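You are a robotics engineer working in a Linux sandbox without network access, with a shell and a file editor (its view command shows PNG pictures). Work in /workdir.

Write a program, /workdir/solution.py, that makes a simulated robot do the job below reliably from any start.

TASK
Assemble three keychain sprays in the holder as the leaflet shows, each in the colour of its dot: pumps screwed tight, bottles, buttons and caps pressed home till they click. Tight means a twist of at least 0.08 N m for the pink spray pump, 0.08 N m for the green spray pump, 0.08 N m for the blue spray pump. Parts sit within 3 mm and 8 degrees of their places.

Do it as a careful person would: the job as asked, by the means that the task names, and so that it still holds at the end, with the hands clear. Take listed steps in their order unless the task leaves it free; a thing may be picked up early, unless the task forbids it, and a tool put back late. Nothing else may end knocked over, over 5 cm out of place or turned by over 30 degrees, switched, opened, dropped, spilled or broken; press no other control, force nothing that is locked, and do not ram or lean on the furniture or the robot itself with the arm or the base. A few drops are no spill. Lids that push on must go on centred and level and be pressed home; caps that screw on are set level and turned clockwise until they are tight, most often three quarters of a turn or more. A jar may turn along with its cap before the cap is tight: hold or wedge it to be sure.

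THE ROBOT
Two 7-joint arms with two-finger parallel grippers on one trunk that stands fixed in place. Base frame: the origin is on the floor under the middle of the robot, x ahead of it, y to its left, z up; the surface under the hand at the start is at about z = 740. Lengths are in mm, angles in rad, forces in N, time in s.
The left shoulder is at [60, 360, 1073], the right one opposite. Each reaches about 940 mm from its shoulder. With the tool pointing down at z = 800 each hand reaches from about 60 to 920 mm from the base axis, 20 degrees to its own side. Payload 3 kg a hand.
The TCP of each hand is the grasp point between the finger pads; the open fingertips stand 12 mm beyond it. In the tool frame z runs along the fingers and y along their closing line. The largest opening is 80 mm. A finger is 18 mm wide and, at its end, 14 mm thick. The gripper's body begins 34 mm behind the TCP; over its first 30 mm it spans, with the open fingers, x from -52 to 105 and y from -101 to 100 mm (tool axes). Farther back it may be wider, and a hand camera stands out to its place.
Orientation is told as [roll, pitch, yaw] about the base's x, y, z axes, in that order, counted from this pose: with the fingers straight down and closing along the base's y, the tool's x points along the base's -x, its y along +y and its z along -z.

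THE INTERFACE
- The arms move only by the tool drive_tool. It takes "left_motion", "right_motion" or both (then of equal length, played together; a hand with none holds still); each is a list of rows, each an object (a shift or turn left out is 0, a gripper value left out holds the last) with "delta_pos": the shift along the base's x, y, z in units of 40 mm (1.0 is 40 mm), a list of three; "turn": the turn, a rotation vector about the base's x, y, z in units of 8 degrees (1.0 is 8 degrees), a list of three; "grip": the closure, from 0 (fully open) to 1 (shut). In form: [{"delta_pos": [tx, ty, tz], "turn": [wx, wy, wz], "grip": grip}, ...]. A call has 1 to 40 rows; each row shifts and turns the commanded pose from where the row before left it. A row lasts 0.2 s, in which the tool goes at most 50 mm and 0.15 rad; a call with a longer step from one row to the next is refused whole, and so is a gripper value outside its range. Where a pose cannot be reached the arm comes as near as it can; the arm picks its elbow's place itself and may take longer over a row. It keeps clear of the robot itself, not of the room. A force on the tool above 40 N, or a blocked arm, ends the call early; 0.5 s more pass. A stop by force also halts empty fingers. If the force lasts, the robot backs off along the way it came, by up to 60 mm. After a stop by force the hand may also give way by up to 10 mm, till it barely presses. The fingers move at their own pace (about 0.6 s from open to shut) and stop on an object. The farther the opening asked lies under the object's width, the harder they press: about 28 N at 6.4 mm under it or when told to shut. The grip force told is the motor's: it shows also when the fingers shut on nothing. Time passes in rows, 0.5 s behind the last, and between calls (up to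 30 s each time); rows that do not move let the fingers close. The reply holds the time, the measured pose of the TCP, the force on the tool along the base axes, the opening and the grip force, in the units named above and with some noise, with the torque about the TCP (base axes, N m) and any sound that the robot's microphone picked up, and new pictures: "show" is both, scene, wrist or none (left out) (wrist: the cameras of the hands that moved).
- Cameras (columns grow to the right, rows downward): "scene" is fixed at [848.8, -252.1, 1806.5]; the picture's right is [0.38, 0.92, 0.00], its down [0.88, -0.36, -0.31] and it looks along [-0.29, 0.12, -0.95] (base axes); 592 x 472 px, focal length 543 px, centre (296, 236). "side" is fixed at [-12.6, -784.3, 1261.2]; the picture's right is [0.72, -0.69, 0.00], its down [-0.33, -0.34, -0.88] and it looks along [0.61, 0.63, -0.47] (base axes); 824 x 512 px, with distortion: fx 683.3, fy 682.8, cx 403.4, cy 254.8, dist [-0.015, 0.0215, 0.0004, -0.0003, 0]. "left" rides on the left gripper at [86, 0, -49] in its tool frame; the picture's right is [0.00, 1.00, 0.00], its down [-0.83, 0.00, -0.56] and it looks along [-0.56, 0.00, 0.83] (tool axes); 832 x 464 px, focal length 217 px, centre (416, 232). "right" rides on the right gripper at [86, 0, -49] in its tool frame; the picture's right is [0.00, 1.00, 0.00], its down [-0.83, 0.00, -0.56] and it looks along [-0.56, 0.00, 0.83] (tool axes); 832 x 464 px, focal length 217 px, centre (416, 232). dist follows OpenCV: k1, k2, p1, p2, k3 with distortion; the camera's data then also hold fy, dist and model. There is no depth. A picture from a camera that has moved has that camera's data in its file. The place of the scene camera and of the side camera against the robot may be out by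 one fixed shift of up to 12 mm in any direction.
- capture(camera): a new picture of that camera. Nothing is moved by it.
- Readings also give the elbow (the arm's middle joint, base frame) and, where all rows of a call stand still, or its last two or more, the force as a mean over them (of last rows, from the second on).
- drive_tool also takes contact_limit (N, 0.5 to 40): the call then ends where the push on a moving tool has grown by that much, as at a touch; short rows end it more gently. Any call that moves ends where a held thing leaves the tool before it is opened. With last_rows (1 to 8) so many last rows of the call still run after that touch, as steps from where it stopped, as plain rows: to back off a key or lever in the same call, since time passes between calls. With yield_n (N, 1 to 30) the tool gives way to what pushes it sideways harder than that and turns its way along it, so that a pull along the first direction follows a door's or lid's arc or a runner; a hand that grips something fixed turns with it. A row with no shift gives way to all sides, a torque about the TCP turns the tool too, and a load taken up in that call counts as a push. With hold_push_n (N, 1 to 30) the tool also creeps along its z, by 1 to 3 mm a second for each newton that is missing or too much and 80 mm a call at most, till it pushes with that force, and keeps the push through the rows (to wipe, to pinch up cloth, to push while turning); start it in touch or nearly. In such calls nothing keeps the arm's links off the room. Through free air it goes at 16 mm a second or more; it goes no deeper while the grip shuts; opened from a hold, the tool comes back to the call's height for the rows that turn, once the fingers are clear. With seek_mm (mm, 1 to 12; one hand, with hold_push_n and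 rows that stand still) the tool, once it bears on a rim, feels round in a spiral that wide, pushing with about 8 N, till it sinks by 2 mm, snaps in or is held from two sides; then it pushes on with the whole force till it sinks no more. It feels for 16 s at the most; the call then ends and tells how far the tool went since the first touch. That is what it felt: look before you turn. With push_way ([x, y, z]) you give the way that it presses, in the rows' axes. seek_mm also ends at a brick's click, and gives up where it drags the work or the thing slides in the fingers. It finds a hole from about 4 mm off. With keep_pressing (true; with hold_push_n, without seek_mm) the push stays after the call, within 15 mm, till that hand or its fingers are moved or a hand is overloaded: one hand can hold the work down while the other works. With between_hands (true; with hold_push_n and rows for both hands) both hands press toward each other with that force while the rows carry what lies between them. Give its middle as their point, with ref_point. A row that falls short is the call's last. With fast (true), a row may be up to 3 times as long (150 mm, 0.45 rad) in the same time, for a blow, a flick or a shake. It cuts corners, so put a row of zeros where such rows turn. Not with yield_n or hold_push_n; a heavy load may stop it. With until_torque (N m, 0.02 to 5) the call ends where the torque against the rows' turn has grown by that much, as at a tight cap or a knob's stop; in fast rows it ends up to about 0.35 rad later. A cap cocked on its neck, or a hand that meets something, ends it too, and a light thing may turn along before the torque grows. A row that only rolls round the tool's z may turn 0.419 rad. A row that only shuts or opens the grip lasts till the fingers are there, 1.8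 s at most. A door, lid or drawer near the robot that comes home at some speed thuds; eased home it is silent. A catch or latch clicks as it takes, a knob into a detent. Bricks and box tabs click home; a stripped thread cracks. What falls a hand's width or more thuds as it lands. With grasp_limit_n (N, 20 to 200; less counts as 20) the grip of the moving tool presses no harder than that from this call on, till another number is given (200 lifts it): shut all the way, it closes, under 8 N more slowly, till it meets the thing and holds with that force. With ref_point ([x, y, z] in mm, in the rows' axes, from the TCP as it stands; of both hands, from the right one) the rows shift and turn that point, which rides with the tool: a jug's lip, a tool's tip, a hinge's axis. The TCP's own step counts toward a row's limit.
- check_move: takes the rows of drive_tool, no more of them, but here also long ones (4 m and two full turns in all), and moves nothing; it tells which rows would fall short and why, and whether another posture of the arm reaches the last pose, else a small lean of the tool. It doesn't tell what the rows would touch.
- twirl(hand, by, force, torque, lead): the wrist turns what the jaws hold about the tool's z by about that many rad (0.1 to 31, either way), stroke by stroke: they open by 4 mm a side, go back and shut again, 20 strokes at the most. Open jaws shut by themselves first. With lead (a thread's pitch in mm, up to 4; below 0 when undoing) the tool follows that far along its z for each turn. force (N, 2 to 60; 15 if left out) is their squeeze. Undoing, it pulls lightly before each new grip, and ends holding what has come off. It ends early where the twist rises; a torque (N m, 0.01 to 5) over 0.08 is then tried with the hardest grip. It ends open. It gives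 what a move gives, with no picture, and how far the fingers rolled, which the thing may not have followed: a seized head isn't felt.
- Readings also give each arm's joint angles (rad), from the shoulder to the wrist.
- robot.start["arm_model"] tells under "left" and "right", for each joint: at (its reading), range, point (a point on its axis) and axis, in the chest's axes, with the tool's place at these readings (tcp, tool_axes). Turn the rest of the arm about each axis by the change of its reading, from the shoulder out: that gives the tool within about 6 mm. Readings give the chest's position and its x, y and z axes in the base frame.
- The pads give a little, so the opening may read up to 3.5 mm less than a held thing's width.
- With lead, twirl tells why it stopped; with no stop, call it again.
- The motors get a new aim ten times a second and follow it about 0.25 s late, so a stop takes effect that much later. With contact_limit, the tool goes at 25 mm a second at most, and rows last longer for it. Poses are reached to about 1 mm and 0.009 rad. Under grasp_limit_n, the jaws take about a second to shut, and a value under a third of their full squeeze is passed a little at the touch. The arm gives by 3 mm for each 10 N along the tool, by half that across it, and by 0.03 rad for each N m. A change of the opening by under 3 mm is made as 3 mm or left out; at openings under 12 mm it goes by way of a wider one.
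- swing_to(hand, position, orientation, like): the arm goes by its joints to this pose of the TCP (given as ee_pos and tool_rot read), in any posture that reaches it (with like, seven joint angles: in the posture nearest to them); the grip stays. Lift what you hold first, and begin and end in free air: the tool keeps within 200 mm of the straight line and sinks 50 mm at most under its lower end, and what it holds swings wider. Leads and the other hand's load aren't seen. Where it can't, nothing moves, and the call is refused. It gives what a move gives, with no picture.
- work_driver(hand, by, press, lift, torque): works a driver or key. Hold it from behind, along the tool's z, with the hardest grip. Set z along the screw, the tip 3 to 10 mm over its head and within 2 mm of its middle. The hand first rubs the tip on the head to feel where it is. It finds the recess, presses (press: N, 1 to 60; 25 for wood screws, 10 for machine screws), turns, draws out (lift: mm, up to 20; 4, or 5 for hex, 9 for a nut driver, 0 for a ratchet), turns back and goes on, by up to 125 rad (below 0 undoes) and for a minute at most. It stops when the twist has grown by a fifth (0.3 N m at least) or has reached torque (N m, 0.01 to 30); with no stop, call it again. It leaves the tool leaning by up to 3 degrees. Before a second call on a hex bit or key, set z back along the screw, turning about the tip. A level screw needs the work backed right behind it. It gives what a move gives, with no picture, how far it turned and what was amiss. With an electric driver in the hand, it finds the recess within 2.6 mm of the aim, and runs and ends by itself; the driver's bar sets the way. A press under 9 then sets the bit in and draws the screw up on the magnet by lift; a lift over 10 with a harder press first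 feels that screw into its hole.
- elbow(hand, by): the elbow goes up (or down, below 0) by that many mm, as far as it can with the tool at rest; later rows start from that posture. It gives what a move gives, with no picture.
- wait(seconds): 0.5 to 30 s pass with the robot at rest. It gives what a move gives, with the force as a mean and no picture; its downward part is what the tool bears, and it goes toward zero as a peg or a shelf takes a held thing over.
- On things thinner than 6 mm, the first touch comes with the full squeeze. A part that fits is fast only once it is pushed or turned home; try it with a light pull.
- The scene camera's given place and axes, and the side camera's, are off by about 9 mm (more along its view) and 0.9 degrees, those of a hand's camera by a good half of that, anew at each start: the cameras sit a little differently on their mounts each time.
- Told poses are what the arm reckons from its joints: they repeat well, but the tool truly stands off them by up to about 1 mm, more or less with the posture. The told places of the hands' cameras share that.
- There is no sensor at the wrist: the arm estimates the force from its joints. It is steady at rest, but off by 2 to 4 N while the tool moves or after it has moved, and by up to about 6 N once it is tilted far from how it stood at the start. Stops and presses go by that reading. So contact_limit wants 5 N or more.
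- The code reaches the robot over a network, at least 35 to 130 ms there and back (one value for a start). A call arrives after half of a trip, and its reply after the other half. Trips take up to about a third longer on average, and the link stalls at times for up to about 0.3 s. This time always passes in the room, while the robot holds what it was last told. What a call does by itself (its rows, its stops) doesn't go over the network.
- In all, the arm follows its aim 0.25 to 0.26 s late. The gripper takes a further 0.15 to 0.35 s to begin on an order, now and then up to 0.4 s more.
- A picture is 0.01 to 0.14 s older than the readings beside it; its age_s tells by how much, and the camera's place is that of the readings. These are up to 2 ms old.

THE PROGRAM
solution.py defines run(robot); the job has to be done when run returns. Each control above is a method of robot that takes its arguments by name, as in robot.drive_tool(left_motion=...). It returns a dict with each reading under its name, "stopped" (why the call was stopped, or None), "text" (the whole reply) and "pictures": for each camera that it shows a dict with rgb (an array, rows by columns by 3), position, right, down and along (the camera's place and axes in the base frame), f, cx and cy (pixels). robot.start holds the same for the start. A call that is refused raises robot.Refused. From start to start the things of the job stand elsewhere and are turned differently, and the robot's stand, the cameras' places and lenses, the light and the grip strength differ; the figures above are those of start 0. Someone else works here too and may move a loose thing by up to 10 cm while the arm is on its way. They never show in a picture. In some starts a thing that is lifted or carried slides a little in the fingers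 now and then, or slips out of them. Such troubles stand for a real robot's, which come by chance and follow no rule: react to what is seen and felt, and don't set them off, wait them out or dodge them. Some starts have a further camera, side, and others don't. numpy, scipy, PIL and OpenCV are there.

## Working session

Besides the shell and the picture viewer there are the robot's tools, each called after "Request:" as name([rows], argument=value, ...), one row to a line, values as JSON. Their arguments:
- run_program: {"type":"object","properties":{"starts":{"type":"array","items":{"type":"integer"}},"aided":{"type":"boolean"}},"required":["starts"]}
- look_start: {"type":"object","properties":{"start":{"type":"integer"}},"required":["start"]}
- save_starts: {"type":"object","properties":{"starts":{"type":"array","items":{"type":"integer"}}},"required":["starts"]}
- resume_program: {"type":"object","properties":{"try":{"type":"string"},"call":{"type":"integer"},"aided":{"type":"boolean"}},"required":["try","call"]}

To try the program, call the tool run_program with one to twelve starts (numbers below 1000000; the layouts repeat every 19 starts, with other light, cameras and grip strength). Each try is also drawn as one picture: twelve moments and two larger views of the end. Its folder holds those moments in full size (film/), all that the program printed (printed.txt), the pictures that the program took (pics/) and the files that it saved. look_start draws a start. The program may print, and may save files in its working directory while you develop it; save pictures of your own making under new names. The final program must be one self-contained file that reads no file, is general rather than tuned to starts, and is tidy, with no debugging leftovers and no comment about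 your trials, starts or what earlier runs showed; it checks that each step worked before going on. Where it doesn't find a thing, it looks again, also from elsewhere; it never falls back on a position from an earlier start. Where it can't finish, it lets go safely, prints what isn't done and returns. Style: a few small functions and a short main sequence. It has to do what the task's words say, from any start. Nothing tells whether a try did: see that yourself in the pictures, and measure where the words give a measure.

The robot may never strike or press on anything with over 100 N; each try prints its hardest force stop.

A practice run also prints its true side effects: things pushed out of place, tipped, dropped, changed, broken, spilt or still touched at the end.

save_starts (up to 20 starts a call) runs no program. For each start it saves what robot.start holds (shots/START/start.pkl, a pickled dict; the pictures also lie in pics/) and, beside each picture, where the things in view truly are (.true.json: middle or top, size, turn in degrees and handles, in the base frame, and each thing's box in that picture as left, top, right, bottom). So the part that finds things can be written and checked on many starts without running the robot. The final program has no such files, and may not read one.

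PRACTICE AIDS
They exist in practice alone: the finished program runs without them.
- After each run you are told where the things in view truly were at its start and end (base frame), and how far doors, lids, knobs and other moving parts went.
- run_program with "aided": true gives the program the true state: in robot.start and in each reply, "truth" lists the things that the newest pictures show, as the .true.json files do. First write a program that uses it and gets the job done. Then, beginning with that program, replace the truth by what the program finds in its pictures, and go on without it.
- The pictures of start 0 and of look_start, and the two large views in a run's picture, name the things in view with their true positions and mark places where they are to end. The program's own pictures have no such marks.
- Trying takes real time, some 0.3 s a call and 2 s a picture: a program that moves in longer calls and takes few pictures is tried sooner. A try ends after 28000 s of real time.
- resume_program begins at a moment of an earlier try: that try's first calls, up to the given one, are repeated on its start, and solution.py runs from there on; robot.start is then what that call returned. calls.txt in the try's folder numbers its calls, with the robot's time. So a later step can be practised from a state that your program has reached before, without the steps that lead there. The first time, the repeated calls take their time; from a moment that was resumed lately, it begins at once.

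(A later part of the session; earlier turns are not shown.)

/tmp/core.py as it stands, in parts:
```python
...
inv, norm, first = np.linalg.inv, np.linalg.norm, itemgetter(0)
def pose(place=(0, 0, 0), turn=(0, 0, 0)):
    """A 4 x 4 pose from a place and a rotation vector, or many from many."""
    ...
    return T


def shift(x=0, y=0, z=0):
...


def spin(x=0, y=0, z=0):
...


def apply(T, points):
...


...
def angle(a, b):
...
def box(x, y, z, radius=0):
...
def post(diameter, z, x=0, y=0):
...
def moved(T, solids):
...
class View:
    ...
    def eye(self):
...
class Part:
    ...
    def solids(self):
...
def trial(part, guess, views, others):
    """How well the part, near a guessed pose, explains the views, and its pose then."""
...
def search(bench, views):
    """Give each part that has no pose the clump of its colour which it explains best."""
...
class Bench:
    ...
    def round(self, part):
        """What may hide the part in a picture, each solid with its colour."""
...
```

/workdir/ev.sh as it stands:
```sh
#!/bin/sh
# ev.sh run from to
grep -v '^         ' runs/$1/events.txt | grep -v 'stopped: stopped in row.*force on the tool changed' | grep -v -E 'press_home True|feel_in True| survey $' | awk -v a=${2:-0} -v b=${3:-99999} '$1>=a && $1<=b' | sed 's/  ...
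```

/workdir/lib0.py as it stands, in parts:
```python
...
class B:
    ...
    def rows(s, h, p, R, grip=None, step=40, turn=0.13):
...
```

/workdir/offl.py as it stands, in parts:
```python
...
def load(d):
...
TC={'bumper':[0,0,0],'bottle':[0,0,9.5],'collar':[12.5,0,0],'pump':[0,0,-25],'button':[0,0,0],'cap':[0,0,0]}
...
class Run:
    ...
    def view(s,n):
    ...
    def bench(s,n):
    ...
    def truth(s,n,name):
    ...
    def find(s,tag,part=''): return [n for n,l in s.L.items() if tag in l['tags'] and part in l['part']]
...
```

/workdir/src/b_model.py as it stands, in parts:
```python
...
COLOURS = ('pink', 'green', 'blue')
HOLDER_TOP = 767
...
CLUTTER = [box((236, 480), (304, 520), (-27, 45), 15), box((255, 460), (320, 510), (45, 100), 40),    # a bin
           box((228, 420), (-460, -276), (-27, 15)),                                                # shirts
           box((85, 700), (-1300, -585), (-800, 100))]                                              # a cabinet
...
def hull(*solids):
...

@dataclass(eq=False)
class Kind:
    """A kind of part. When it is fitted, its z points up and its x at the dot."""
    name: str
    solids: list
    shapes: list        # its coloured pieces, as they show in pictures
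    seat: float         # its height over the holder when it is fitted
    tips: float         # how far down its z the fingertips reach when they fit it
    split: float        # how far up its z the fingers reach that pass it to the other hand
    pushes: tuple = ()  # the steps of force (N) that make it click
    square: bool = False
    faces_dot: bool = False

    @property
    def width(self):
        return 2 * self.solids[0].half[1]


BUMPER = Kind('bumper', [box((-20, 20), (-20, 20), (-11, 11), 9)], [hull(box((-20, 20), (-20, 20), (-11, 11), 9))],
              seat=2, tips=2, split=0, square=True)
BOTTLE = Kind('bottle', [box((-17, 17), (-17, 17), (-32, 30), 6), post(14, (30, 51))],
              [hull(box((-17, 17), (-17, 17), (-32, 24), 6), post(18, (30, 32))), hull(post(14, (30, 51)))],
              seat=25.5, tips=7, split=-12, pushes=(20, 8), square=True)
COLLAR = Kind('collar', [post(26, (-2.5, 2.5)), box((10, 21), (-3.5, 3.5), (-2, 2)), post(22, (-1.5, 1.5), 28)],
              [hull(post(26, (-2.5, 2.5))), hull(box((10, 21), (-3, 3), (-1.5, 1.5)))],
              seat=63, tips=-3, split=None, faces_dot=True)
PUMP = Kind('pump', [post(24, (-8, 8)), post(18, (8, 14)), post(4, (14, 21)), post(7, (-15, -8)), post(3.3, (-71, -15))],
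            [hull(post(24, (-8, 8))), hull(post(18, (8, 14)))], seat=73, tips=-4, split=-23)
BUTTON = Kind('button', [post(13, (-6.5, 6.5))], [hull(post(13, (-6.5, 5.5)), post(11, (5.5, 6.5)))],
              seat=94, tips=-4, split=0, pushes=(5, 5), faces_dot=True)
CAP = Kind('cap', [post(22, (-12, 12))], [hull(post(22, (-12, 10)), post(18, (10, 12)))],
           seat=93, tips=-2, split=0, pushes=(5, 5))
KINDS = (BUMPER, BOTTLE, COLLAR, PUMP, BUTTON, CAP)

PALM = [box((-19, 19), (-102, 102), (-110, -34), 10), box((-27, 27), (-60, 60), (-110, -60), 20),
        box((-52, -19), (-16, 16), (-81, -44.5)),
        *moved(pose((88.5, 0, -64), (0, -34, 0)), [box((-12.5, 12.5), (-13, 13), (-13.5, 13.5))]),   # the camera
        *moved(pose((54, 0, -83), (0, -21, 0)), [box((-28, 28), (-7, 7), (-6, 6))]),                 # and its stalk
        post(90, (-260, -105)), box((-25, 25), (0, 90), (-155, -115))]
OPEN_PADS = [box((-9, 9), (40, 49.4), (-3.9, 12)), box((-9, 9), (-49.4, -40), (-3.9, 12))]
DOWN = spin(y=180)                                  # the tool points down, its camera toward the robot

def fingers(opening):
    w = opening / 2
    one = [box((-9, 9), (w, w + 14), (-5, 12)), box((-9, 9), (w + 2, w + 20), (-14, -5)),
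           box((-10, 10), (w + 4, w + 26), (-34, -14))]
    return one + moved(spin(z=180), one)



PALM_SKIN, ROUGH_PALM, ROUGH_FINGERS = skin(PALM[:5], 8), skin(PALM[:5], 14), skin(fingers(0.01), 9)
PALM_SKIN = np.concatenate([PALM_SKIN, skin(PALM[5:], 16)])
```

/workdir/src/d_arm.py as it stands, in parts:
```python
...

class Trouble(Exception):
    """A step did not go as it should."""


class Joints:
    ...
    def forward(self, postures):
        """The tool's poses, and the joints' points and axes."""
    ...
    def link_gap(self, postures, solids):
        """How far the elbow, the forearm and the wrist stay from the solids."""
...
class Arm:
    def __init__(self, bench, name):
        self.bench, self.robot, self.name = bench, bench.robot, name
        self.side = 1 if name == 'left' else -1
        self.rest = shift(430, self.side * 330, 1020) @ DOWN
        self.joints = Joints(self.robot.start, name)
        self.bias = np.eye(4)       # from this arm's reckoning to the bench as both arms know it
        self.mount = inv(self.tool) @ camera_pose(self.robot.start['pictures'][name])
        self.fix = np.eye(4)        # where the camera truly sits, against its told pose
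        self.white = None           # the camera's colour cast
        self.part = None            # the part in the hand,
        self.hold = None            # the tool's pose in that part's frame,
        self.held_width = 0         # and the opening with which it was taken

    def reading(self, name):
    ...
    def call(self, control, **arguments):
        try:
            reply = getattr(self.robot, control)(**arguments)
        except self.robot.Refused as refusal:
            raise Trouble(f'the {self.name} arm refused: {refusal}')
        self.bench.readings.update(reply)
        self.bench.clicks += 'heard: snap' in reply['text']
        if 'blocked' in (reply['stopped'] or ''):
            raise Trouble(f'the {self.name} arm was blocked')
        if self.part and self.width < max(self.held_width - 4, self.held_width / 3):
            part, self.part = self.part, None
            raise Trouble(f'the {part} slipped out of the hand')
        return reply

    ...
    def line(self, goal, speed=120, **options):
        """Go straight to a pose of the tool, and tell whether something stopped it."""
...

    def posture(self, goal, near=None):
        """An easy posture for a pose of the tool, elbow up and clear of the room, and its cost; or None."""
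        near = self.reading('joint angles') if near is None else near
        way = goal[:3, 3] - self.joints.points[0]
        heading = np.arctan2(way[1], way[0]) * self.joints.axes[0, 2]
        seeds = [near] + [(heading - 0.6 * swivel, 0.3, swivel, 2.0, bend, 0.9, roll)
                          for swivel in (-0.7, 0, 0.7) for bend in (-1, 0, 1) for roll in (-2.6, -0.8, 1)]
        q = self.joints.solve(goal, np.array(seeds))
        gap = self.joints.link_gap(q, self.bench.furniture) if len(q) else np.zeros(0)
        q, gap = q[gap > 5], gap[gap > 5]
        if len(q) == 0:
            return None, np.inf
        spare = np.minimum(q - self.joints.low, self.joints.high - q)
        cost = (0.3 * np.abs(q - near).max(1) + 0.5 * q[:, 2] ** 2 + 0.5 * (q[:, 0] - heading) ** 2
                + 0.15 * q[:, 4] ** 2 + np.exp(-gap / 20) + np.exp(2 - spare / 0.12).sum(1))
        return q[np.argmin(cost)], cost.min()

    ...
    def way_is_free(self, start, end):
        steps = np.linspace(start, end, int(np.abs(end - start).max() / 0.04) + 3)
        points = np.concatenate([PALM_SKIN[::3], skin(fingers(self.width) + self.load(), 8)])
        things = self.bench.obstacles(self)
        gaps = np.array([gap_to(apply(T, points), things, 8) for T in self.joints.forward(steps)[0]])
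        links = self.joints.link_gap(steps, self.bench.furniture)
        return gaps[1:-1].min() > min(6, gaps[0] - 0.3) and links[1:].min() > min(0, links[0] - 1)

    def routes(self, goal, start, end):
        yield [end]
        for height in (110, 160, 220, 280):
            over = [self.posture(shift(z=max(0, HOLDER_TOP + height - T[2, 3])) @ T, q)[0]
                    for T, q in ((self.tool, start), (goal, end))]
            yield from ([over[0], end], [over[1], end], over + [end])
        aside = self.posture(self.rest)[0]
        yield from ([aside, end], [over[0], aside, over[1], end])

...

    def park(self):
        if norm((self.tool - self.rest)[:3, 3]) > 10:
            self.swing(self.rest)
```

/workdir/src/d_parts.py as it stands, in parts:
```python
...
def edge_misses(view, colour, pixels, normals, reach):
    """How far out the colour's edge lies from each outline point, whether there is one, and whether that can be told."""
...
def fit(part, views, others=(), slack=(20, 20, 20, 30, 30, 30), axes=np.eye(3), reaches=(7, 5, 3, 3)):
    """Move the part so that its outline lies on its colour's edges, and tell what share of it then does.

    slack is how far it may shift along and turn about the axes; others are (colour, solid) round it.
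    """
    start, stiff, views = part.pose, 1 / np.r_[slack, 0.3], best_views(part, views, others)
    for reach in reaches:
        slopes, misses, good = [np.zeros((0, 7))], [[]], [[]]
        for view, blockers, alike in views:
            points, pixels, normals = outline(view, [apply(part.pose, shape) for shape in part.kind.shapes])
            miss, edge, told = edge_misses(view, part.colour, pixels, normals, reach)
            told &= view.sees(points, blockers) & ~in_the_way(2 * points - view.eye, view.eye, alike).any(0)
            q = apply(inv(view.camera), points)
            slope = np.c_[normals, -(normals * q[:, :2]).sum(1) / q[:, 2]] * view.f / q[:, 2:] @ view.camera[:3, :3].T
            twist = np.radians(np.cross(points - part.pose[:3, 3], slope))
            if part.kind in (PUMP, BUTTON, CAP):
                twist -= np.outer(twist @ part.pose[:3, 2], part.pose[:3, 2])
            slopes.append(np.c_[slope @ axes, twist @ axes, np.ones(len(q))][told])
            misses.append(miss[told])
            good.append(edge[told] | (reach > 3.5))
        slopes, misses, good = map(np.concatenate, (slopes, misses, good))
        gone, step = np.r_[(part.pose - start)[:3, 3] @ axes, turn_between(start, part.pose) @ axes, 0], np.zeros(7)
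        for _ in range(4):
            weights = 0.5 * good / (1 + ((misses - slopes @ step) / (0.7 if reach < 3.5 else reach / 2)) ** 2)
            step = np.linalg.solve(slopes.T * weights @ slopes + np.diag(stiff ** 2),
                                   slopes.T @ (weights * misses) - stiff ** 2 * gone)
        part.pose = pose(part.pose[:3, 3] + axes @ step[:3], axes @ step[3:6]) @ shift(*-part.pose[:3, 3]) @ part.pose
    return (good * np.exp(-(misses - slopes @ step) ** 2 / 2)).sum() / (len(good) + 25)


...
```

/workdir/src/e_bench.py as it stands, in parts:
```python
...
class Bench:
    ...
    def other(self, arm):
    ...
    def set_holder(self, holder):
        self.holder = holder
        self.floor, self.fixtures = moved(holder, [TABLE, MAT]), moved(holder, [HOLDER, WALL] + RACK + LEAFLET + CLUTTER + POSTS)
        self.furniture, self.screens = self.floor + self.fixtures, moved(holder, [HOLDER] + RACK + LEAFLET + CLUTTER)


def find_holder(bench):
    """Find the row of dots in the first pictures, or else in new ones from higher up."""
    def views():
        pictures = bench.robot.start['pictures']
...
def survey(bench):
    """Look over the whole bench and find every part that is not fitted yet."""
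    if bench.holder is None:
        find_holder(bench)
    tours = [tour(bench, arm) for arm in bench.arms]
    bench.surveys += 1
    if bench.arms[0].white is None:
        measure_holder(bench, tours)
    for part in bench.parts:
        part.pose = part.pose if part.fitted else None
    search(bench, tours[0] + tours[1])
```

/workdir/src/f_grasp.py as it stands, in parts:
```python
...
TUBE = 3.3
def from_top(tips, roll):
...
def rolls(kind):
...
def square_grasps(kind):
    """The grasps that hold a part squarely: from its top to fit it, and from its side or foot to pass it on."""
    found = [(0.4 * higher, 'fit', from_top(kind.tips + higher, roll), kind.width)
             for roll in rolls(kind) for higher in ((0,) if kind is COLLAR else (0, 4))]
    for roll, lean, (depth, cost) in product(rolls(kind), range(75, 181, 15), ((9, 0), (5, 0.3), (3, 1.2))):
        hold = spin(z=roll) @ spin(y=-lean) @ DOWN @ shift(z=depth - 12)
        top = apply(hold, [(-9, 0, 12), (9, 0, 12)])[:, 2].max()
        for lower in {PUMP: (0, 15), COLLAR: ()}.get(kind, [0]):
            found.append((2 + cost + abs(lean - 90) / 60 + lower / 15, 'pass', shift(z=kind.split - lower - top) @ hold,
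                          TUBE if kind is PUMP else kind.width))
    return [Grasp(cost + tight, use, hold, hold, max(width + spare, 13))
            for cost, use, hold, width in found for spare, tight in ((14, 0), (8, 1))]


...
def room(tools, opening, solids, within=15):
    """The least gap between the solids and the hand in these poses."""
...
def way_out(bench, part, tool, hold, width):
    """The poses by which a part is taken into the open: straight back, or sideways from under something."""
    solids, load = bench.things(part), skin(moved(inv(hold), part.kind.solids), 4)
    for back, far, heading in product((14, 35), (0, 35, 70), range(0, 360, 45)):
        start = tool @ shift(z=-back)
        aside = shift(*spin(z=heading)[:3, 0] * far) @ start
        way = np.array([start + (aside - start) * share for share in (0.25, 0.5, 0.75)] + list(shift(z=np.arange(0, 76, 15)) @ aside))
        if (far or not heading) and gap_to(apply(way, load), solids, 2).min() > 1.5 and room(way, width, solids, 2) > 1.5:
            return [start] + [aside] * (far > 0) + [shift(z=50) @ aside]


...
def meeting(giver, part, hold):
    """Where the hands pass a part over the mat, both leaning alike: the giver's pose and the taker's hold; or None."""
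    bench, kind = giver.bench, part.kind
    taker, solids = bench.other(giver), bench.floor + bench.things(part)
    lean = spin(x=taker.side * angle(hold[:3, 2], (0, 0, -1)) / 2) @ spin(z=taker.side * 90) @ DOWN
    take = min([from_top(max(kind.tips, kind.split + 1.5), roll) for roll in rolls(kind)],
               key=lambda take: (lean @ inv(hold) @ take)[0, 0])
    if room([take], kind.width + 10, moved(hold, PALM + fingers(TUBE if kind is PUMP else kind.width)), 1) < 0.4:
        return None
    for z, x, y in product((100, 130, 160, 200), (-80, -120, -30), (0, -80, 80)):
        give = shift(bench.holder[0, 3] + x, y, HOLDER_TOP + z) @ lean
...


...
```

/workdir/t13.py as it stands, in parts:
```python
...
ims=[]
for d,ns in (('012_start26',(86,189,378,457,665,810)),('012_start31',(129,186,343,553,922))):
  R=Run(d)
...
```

View /tmp/v.png

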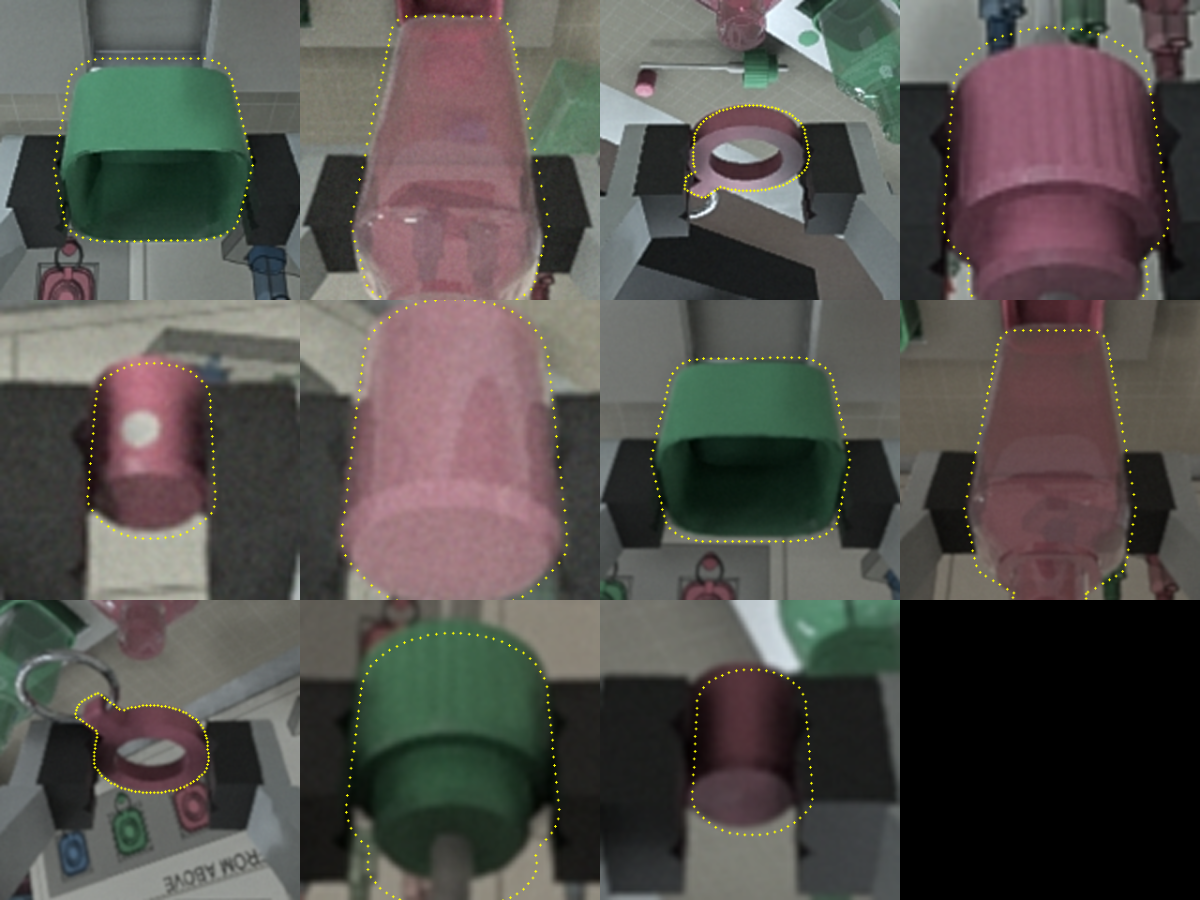

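```bash
cd /workdir; cat runs/012*/events.txt | grep heard | awk '{print $3,$4,$5,$6}' | sort | uniq -c; python - <<'EOF'
from offl import *
for d in sorted(glob.glob('runs/00[5-8]*')):
    try: C=load(d)
    except Exception as e: continue
    for i,(n,kw,r) in enumerate(C):
        if 'pop' in r.get('text',''):
            for j in range(i-3,min(i+5,len(C))):
                n,kw,r=C[j]; h='left' if 'left_motion' in kw else 'right'; rows=kw.get(h+'_motion')
                print(d,j,n,rows and (len(rows),rows[0]),{k:v for k,v in kw.items() if 'motion' not in k},r.get(h+'_ee_pos'),r.get(h+'_contact_force'),[l for l in r.get('text','').split('\n') if 'heard' in l],[(t['centre'],t['tilt']) for t in r.get('truth',[]) if 'button' in t['name'] and t['centre'][2]>800])
C=load('runs/012_start26'); print([t for t in C[700][2]['truth'] if 'button' in t['name'] or 'cap' in t['name']][:2])
EOF
```

```text
     13 heard: snap  
[{'name': 'pink spray button', 'centre': [591.0, 36.0, 861.0], 'size': [13.0, 13.0, 13.0], 'yaw': -94.0, 'tilt': 0, 'foot_top_z': [854.0, 867.0]}, {'name': 'pink dust cap', 'centre': [697.0, -191.0, 760.0], 'size': [22.0, 22.0, 24.0], 'yaw': -12.0, 'tilt': 0, 'foot_top_z': [748.0, 772.0]}]
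```

```bash
cd /workdir; grep -l pop runs/*/printed.txt runs/*/calls.txt 2>/dev/null; grep -h -B4 -A5 pop runs/00*/printed.txt | cut -c1-230 | head -40
```

```text
runs/006_start0/printed.txt
press right t 157.2 [642.3, 36.1, 867.7] [ 0.3 -0.3  0. ] F [-3.8, 0.1, 15.5] T [-0.08, -0.1, 0.14] w 12.2 28.1 {}
press right t 158.0 [643.1, 36.5, 867.7] [ 0.3 -0.3  0. ] F [-4.4, 0.2, 16.7] T [-0.13, -0.12, 0.14] w 12.2 27.6 {}
press right t 158.8 [643.1, 36.8, 867.0] [ 0.3 -0.4 -0.1] F [-3.9, -0.8, 18.8] T [-0.11, -0.18, 0.13] w 12.0 28.0 {}
press right t 159.6 [643.0, 36.7, 866.8] [ 0.4 -0.5 -0.1] F [-3.6, -0.8, 20.7] T [-0.14, -0.13, 0.13] w 12.0 28.2 {}
    > ['heard: pop']
dict_keys(['stopped', 'text', 'time_s', 'left_ee_pos', 'left_tool_rot', 'left_contact_force', 'left_ft_torque', 'left_grip_width', 'left_gripper_force', 'left_joint angles', 'left_elbow', 'right_ee_pos', 'right_tool_rot', 'right_c
    TRUE pink spray button [644.0, 37.0, 861.0] -72.0 2
    TRUE pink spray pump [641.0, 37.0, 815.0] -112.0 0
    TRUE pink spray button [641.0, 37.0, 861.0] -73.0 0
cap right t 168.4 [635.7, -435.4, 769.9] [-0.1 -0.1  0. ] F [-0.2, 1.2, 0.0] T [-0.14, 0.05, 0.19] w 21.4 28.2 {}
```

```bash
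cd /workdir
python - <<'EOF'
s=open('src/d_parts.py').read()
s=s.replace("""            miss, edge, told = edge_misses(view, part.colour, pixels, normals, reach)
""","""            unit = max(1, part.kind.blur * view.f / norm(view.eye - part.pose[:3, 3]))
            miss, edge, told = edge_misses(view, part.colour, pixels, normals * unit, reach)
""")
s=s.replace("""* view.f / q[:, 2:] @ view.camera[:3, :3].T""","""* view.f / unit / q[:, 2:] @ view.camera[:3, :3].T""")
open('src/d_parts.py','w').write(s)
s=open('src/b_model.py').read()
s=s.replace("""    square: bool = False
""","""    blur: float = 0.5   # how sharply its colour ends at its outline
    square: bool = False
""").replace("pushes=(20, 8), square=True)","pushes=(20, 8), blur=1.2, square=True)")
open('src/b_model.py','w').write(s)
EOF
cat > t15.py <<'EOF'
from offl import *
from scipy.optimize import minimize
from multiprocessing import Pool
SH={'bumper':([20,11,9,2,0.5],lambda w,h,r,c,d:[hull(box((-w,w),(-w,w),(c-h,h),r),box((c-w,w-c),(c-w,w-c),(-h,0),max(r-c,1)))]),
'pump':([24,8,18,14,0.5],lambda D,h,d,t,c:[hull(post(D,(-h,h-c)),post(D-2*c,(0,h))),hull(post(d,(h,t)))]),
'bottle':([17,6,24,32,14,51,1],lambda w,r,s,t,d,top,c:[hull(box((-w,w),(-w,w),(c-32,s),r),post(18,(30,t))),hull(post(d,(30,top)))]),
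'cap':([22,12,2,2],lambda D,h,a,c:[hull(post(D,(-h,h-a)),post(D-2*c,(0,h)))]),
'button':([13,6.5,1,1],lambda D,h,a,c:[hull(post(D,(-h,h-a)),post(D-2*c,(0,h)))]),
'collar':([26,2.5,21,3],lambda D,h,l,w:[hull(post(D,(-h,h))),hull(box((10,l),(-w,w),(-1.5,1.5)))])}
def one(kn):
    K=[k for k in KINDS if k.name==kn][0]; S=[]
    for d in ('012_start20','012_start23','012_start26','012_start31','012_start35'):
        R=Run(d); c=0
        for n in R.find('take',kn):
            N=[m for m in R.L if n-14<m<=n and R.L[m]['part']==R.L[n]['part']][-3:]; b=R.bench(n); p=b.P[R.L[n]['part']]; t=R.truth(n,str(p))
            if c>=3 or t is None or norm(apply(p.pose,TC[kn])-t['centre'])>3 or abs(angle(p.pose[:3,2],(0,0,1))-t['tilt'])>5: continue
            c+=1; V=[R.view(m) for m in N]
            for v in V: v.rgb=v.rgb
            S.append((p,p.pose,V,b.round(p)))
        del R
    def f(x):
        K.shapes=SH[kn][1](*x); out=[]
        for p,T,V,o in S: p.pose=T; out.append(fit(p,V,o,reaches=(3,3)))
        return -np.mean(out)
    x0=np.array(SH[kn][0],float); f0=f(x0)
    r=minimize(f,x0,method='Nelder-Mead',options=dict(maxfev=110,initial_simplex=np.r_[[x0],x0-0.7*np.eye(len(x0))]))
    return kn,len(S),round(f0,3),round(r.fun,3),r.x
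with Pool(2,maxtasksperchild=1) as P:
    for o in P.imap(one,SH): print(*o,flush=True)
EOF
export OMP_NUM_THREADS=1 OPENBLAS_NUM_THREADS=1; time timeout 570 python t15.py
```

```text
bumper 12 -0.781 -0.831 [20.57 10.99 10.96  0.68 -0.93]
pump 6 -0.648 -0.71 [25.48  7.36 17.25 13.88  0.34]
bottle 9 -0.715 -0.802 [15.8   7.18 24.87 32.16 13.31 50.2   1.35]
cap 3 -0.66 -0.784 [19.36 13.24  2.05  2.  ]
button 7 -0.737 -0.75 [13.85  6.45  0.79  0.59]
collar 9 -0.756 -0.799 [26.89  2.68 20.32  3.17]
real	0m33.813s
user	0m55.898s
sys	0m3.197s
```

```bash
cd /workdir; python - <<'EOF'
def sub(path,*pairs):
    s=open(path).read()
    for a,b in zip(pairs[::2],pairs[1::2]):
        assert s.count(a)==1,(path,a,s.count(a)); s=s.replace(a,b)
    open(path,'w').write(s)
open('sub.py','w').write('''def sub(path,*pairs):
    s=open(path).read()
    for a,b in zip(pairs[::2],pairs[1::2]):
        assert s.count(a)==1,(path,a,s.count(a)); s=s.replace(a,b)
    open(path,'w').write(s)
def between(path,a,b,new):
    s=open(path).read(); i=s.index(a); j=s.index(b,i) if b else len(s)
    open(path,'w').write(s[:i]+new+s[j:])
''')
from sub import between
between('src/b_model.py','@dataclass','KINDS =','''@dataclass(eq=False)
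class Kind:
    """A kind of part. When it is fitted, its z points up and its x at the dot."""
    name: str
    solids: list
    shapes: list        # its coloured pieces, as they show in pictures
    seat: float         # its height over the holder when it is fitted
    rim: float          # from this high over its seat it has landed on a rim
    tips: float         # how far down its z the fingertips reach when they fit it
    split: float = 0    # how far up its z the fingers reach that pass it to the other hand
    mouth: tuple = ()   # a cup's open end: its place along z, and the radii of its hole and of its lip
    blur: float = 0.5   # how softly its colour ends at its outline
    clicks: bool = False
    square: bool = False
    faces_dot: bool = False

    @property
    def width(self):
        return 2 * self.solids[0].half[1]


BUMPER = Kind('bumper', [box((-20, 20), (-20, 20), (-11, 11), 9)], [hull(box((-20, 20), (-20, 20), (-11, 11), 10))],
              seat=2, rim=4.5, tips=2, mouth=(11, 14, 18.7), square=True)
BOTTLE = Kind('bottle', [box((-17, 17), (-17, 17), (-32, 30), 6), post(14, (30, 51))],
              [hull(box((-16.3, 16.3), (-16.3, 16.3), (-31.3, 24.5), 7), post(18, (30, 32))), hull(post(13.5, (30, 50.5)))],
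              seat=25.5, rim=9, tips=7, split=-12, blur=1.2, clicks=True, square=True)
COLLAR = Kind('collar', [post(26, (-2.5, 2.5)), box((10, 21), (-3.5, 3.5), (-2, 2)), post(22, (-1.5, 1.5), 28)],
              [hull(post(26, (-2.5, 2.5))), hull(box((10, 21), (-3, 3), (-1.5, 1.5)))],
              seat=63, rim=6, tips=-3, faces_dot=True)
PUMP = Kind('pump', [post(24, (-8, 8)), post(18, (8, 14)), post(4, (14, 21)), post(7, (-15, -8)), post(3.3, (-71, -15))],
            [hull(post(24, (-7.5, 7.5))), hull(post(17.5, (8, 14)))], seat=73, rim=9, tips=-4, split=-23)
BUTTON = Kind('button', [post(13, (-6.5, 6.5))], [hull(post(13, (-6.5, 5.5)), post(11.5, (5.5, 6.5)))],
              seat=94, rim=3.5, tips=-4, mouth=(-6.5, 1.5, 4.7), clicks=True, faces_dot=True)
CAP = Kind('cap', [post(22, (-12, 12))], [hull(post(21.5, (-12, 10)), post(18, (10, 12)))],
           seat=93, rim=4, tips=-2, mouth=(-12, 6, 10), blur=0.8, clicks=True)
''')
sub('src/b_model.py',"DOWN = spin(y=180)   ","RESTING_ARM = box((-70, 330), (-125, 125), (-420, 35))\nDOWN = spin(y=180)   ", "(z=180), one)\n\n\n\n","(z=180), one)\n\n\n")
sub('src/d_arm.py',
"shift(430, self.side * 330, 1020) @ DOWN\n","shift(400, self.side * 400, 1040) @ DOWN\n",
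"""        try:
            reply = getattr(self.robot, control)(**arguments)
        except self.robot.Refused as refusal:
            raise Trouble(f'the {self.name} arm refused: {refusal}')
""","""        reply = getattr(self.robot, control)(**arguments)
""",
"self.bench.clicks += 'heard: snap' in reply['text']","""heard = ' '.join(line for line in reply['text'].splitlines() if line.startswith('heard'))
        self.bench.clicks += heard.count('snap') - heard.count('pop')""",
"""        gap = self.joints.link_gap(q, self.bench.furniture) if len(q) else np.zeros(0)
        q, gap = q[gap > 5], gap[gap > 5]
""","""        q = q[np.abs(q[:, 2]) < 0.9]
        gap = self.link_gap(q) if len(q) else np.zeros(0)
        q, gap = q[gap > 5], gap[gap > 5]
""",
"""    def posture(self""","""    def link_gap(self, postures):
        return self.joints.link_gap(postures, self.bench.furniture + moved(self.bench.other(self).rest, [RESTING_ARM]))

    def posture(self""",
"links = self.joints.link_gap(steps, self.bench.furniture)","links = self.link_gap(steps)")
between('src/d_arm.py','    def routes(','    def park','''    def routes(self, goal, end):
        """Lists of postures that lead to the goal: straight, then by way of higher poses, then by the place of rest."""
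        yield [end]
        for height in (110, 160, 220, 280):
            over = [self.posture(shift(z=max(0, HOLDER_TOP + height - T[2, 3])) @ T, q)[0]
                    for T, q in ((self.tool, None), (goal, end))]
            yield from ([over[0], end], [over[1], end], over + [end])
        aside = self.posture(self.rest)[0]
        yield from ([aside, end], [over[0], aside, over[1], end])

    def follow(self, route, goal):
        """Go through the postures in short swings, which keep to the way that was checked; tell whether that was done."""
        postures = [self.reading('joint angles')]
        if any(q is None for q in route) or not all(map(self.way_is_free, postures + route, route)):
            return False
        for q in route:
            postures += list(np.linspace(postures[-1], q, int((np.abs(q - postures[-1]) / SWING).max()) + 2)[1:])
        for q, T in zip(postures[1:], [*self.joints.forward(np.array(postures))[0][1:-1], inv(self.bias) @ goal]):
            angles = Rotation.from_matrix((T @ DOWN)[:3, :3]).as_euler('xyz')
            try:
                reply = self.call('swing_to', hand=self.name, position=T[:3, 3].tolist(), orientation=angles.tolist(),
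                                  like=q.tolist())
            except self.robot.Refused:
                return False
            if reply['stopped']:
                raise Trouble(f'the {self.name} arm was stopped on its way')
        return True

    def swing(self, goal):
        """Go to a pose through free air."""
        end = self.posture(goal)[0]
        if end is None or not any(self.follow(route, goal) for route in self.routes(goal, end)):
            raise Trouble(f'the {self.name} arm has no free way')

''')
sub('src/d_arm.py','class Trouble(Exception):',"SWING = np.array([0.9] * 6 + [1.7])     # the most that each joint turns in one swing (rad)\n\n\nclass Trouble(Exception):")
sub('src/e_bench.py',"LEAFLET + CLUTTER)\n\n\ndef find_holder","""LEAFLET + CLUTTER)
        for arm in self.arms:
            arm.rest[1, 3] = holder[1, 3] - 50 + arm.side * 470


def find_holder""",
"""    search(bench, tours[0] + tours[1])
""","""    views = tours[0] + tours[1]
    for colour in COLOURS:
        part = next((part for part in bench.parts if part.colour == colour and not part.fitted), None)
        if part and bench.surveys > 1:
            share, T = trial(part, bench.seat(part), views, bench.round(part))
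            part.pose = T if share > 0.5 and abs(T[2, 3] - bench.seat(part)[2, 3] - 3) < 5 else None
    search(bench, views)
""")
sub('src/f_grasp.py',
"""    found = [(0.4 * higher, 'fit', from_top(kind.tips + higher, roll), kind.width)
""","""    found = [(0.4 * higher + kind.faces_dot * min(abs(roll - 180) / 25, 2.5), 'fit',
              from_top(kind.tips + higher, roll), kind.width)
""",
"((9, 0), (5, 0.3), (3, 1.2))","((9, 0), (7, 0.2), (5, 0.6))",
"product((14, 35), (0, 35, 70)","product((14, 35, 85), (0, 35, 70)",
"""    take = min([from_top(max(kind.tips, kind.split + 1.5), roll) for roll in rolls(kind)],
               key=lambda take: (lean @ inv(hold) @ take)[0, 0])
    if room([take], kind.width + 10, moved(hold, PALM + fingers(TUBE if kind is PUMP else kind.width)), 1) < 0.4:
        return None
""","""    roll = min(rolls(kind), key=lambda roll: (lean @ inv(hold) @ from_top(0, roll))[0, 0])
    giving = moved(hold, PALM + fingers(TUBE if kind is PUMP else kind.width))
    take = next((from_top(tips, roll) for tips in np.arange(kind.tips, min(kind.tips + 12, kind.solids[0].half[2] - 3.4), 0.5)
                 if room([from_top(tips, roll)], kind.width + 10, giving, 2) > 1.3), None)
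    if take is None:
        return None
""")
EOF
python - <<'EOF'
from offl import *
# which roll has the camera on the part's +x side?
for roll in (0,180): print(roll, apply(from_top(0,roll),(86,0,-49)))
EOF
```

```text
0 [-86.   0.  61.]
180 [86. -0. 61.]
```

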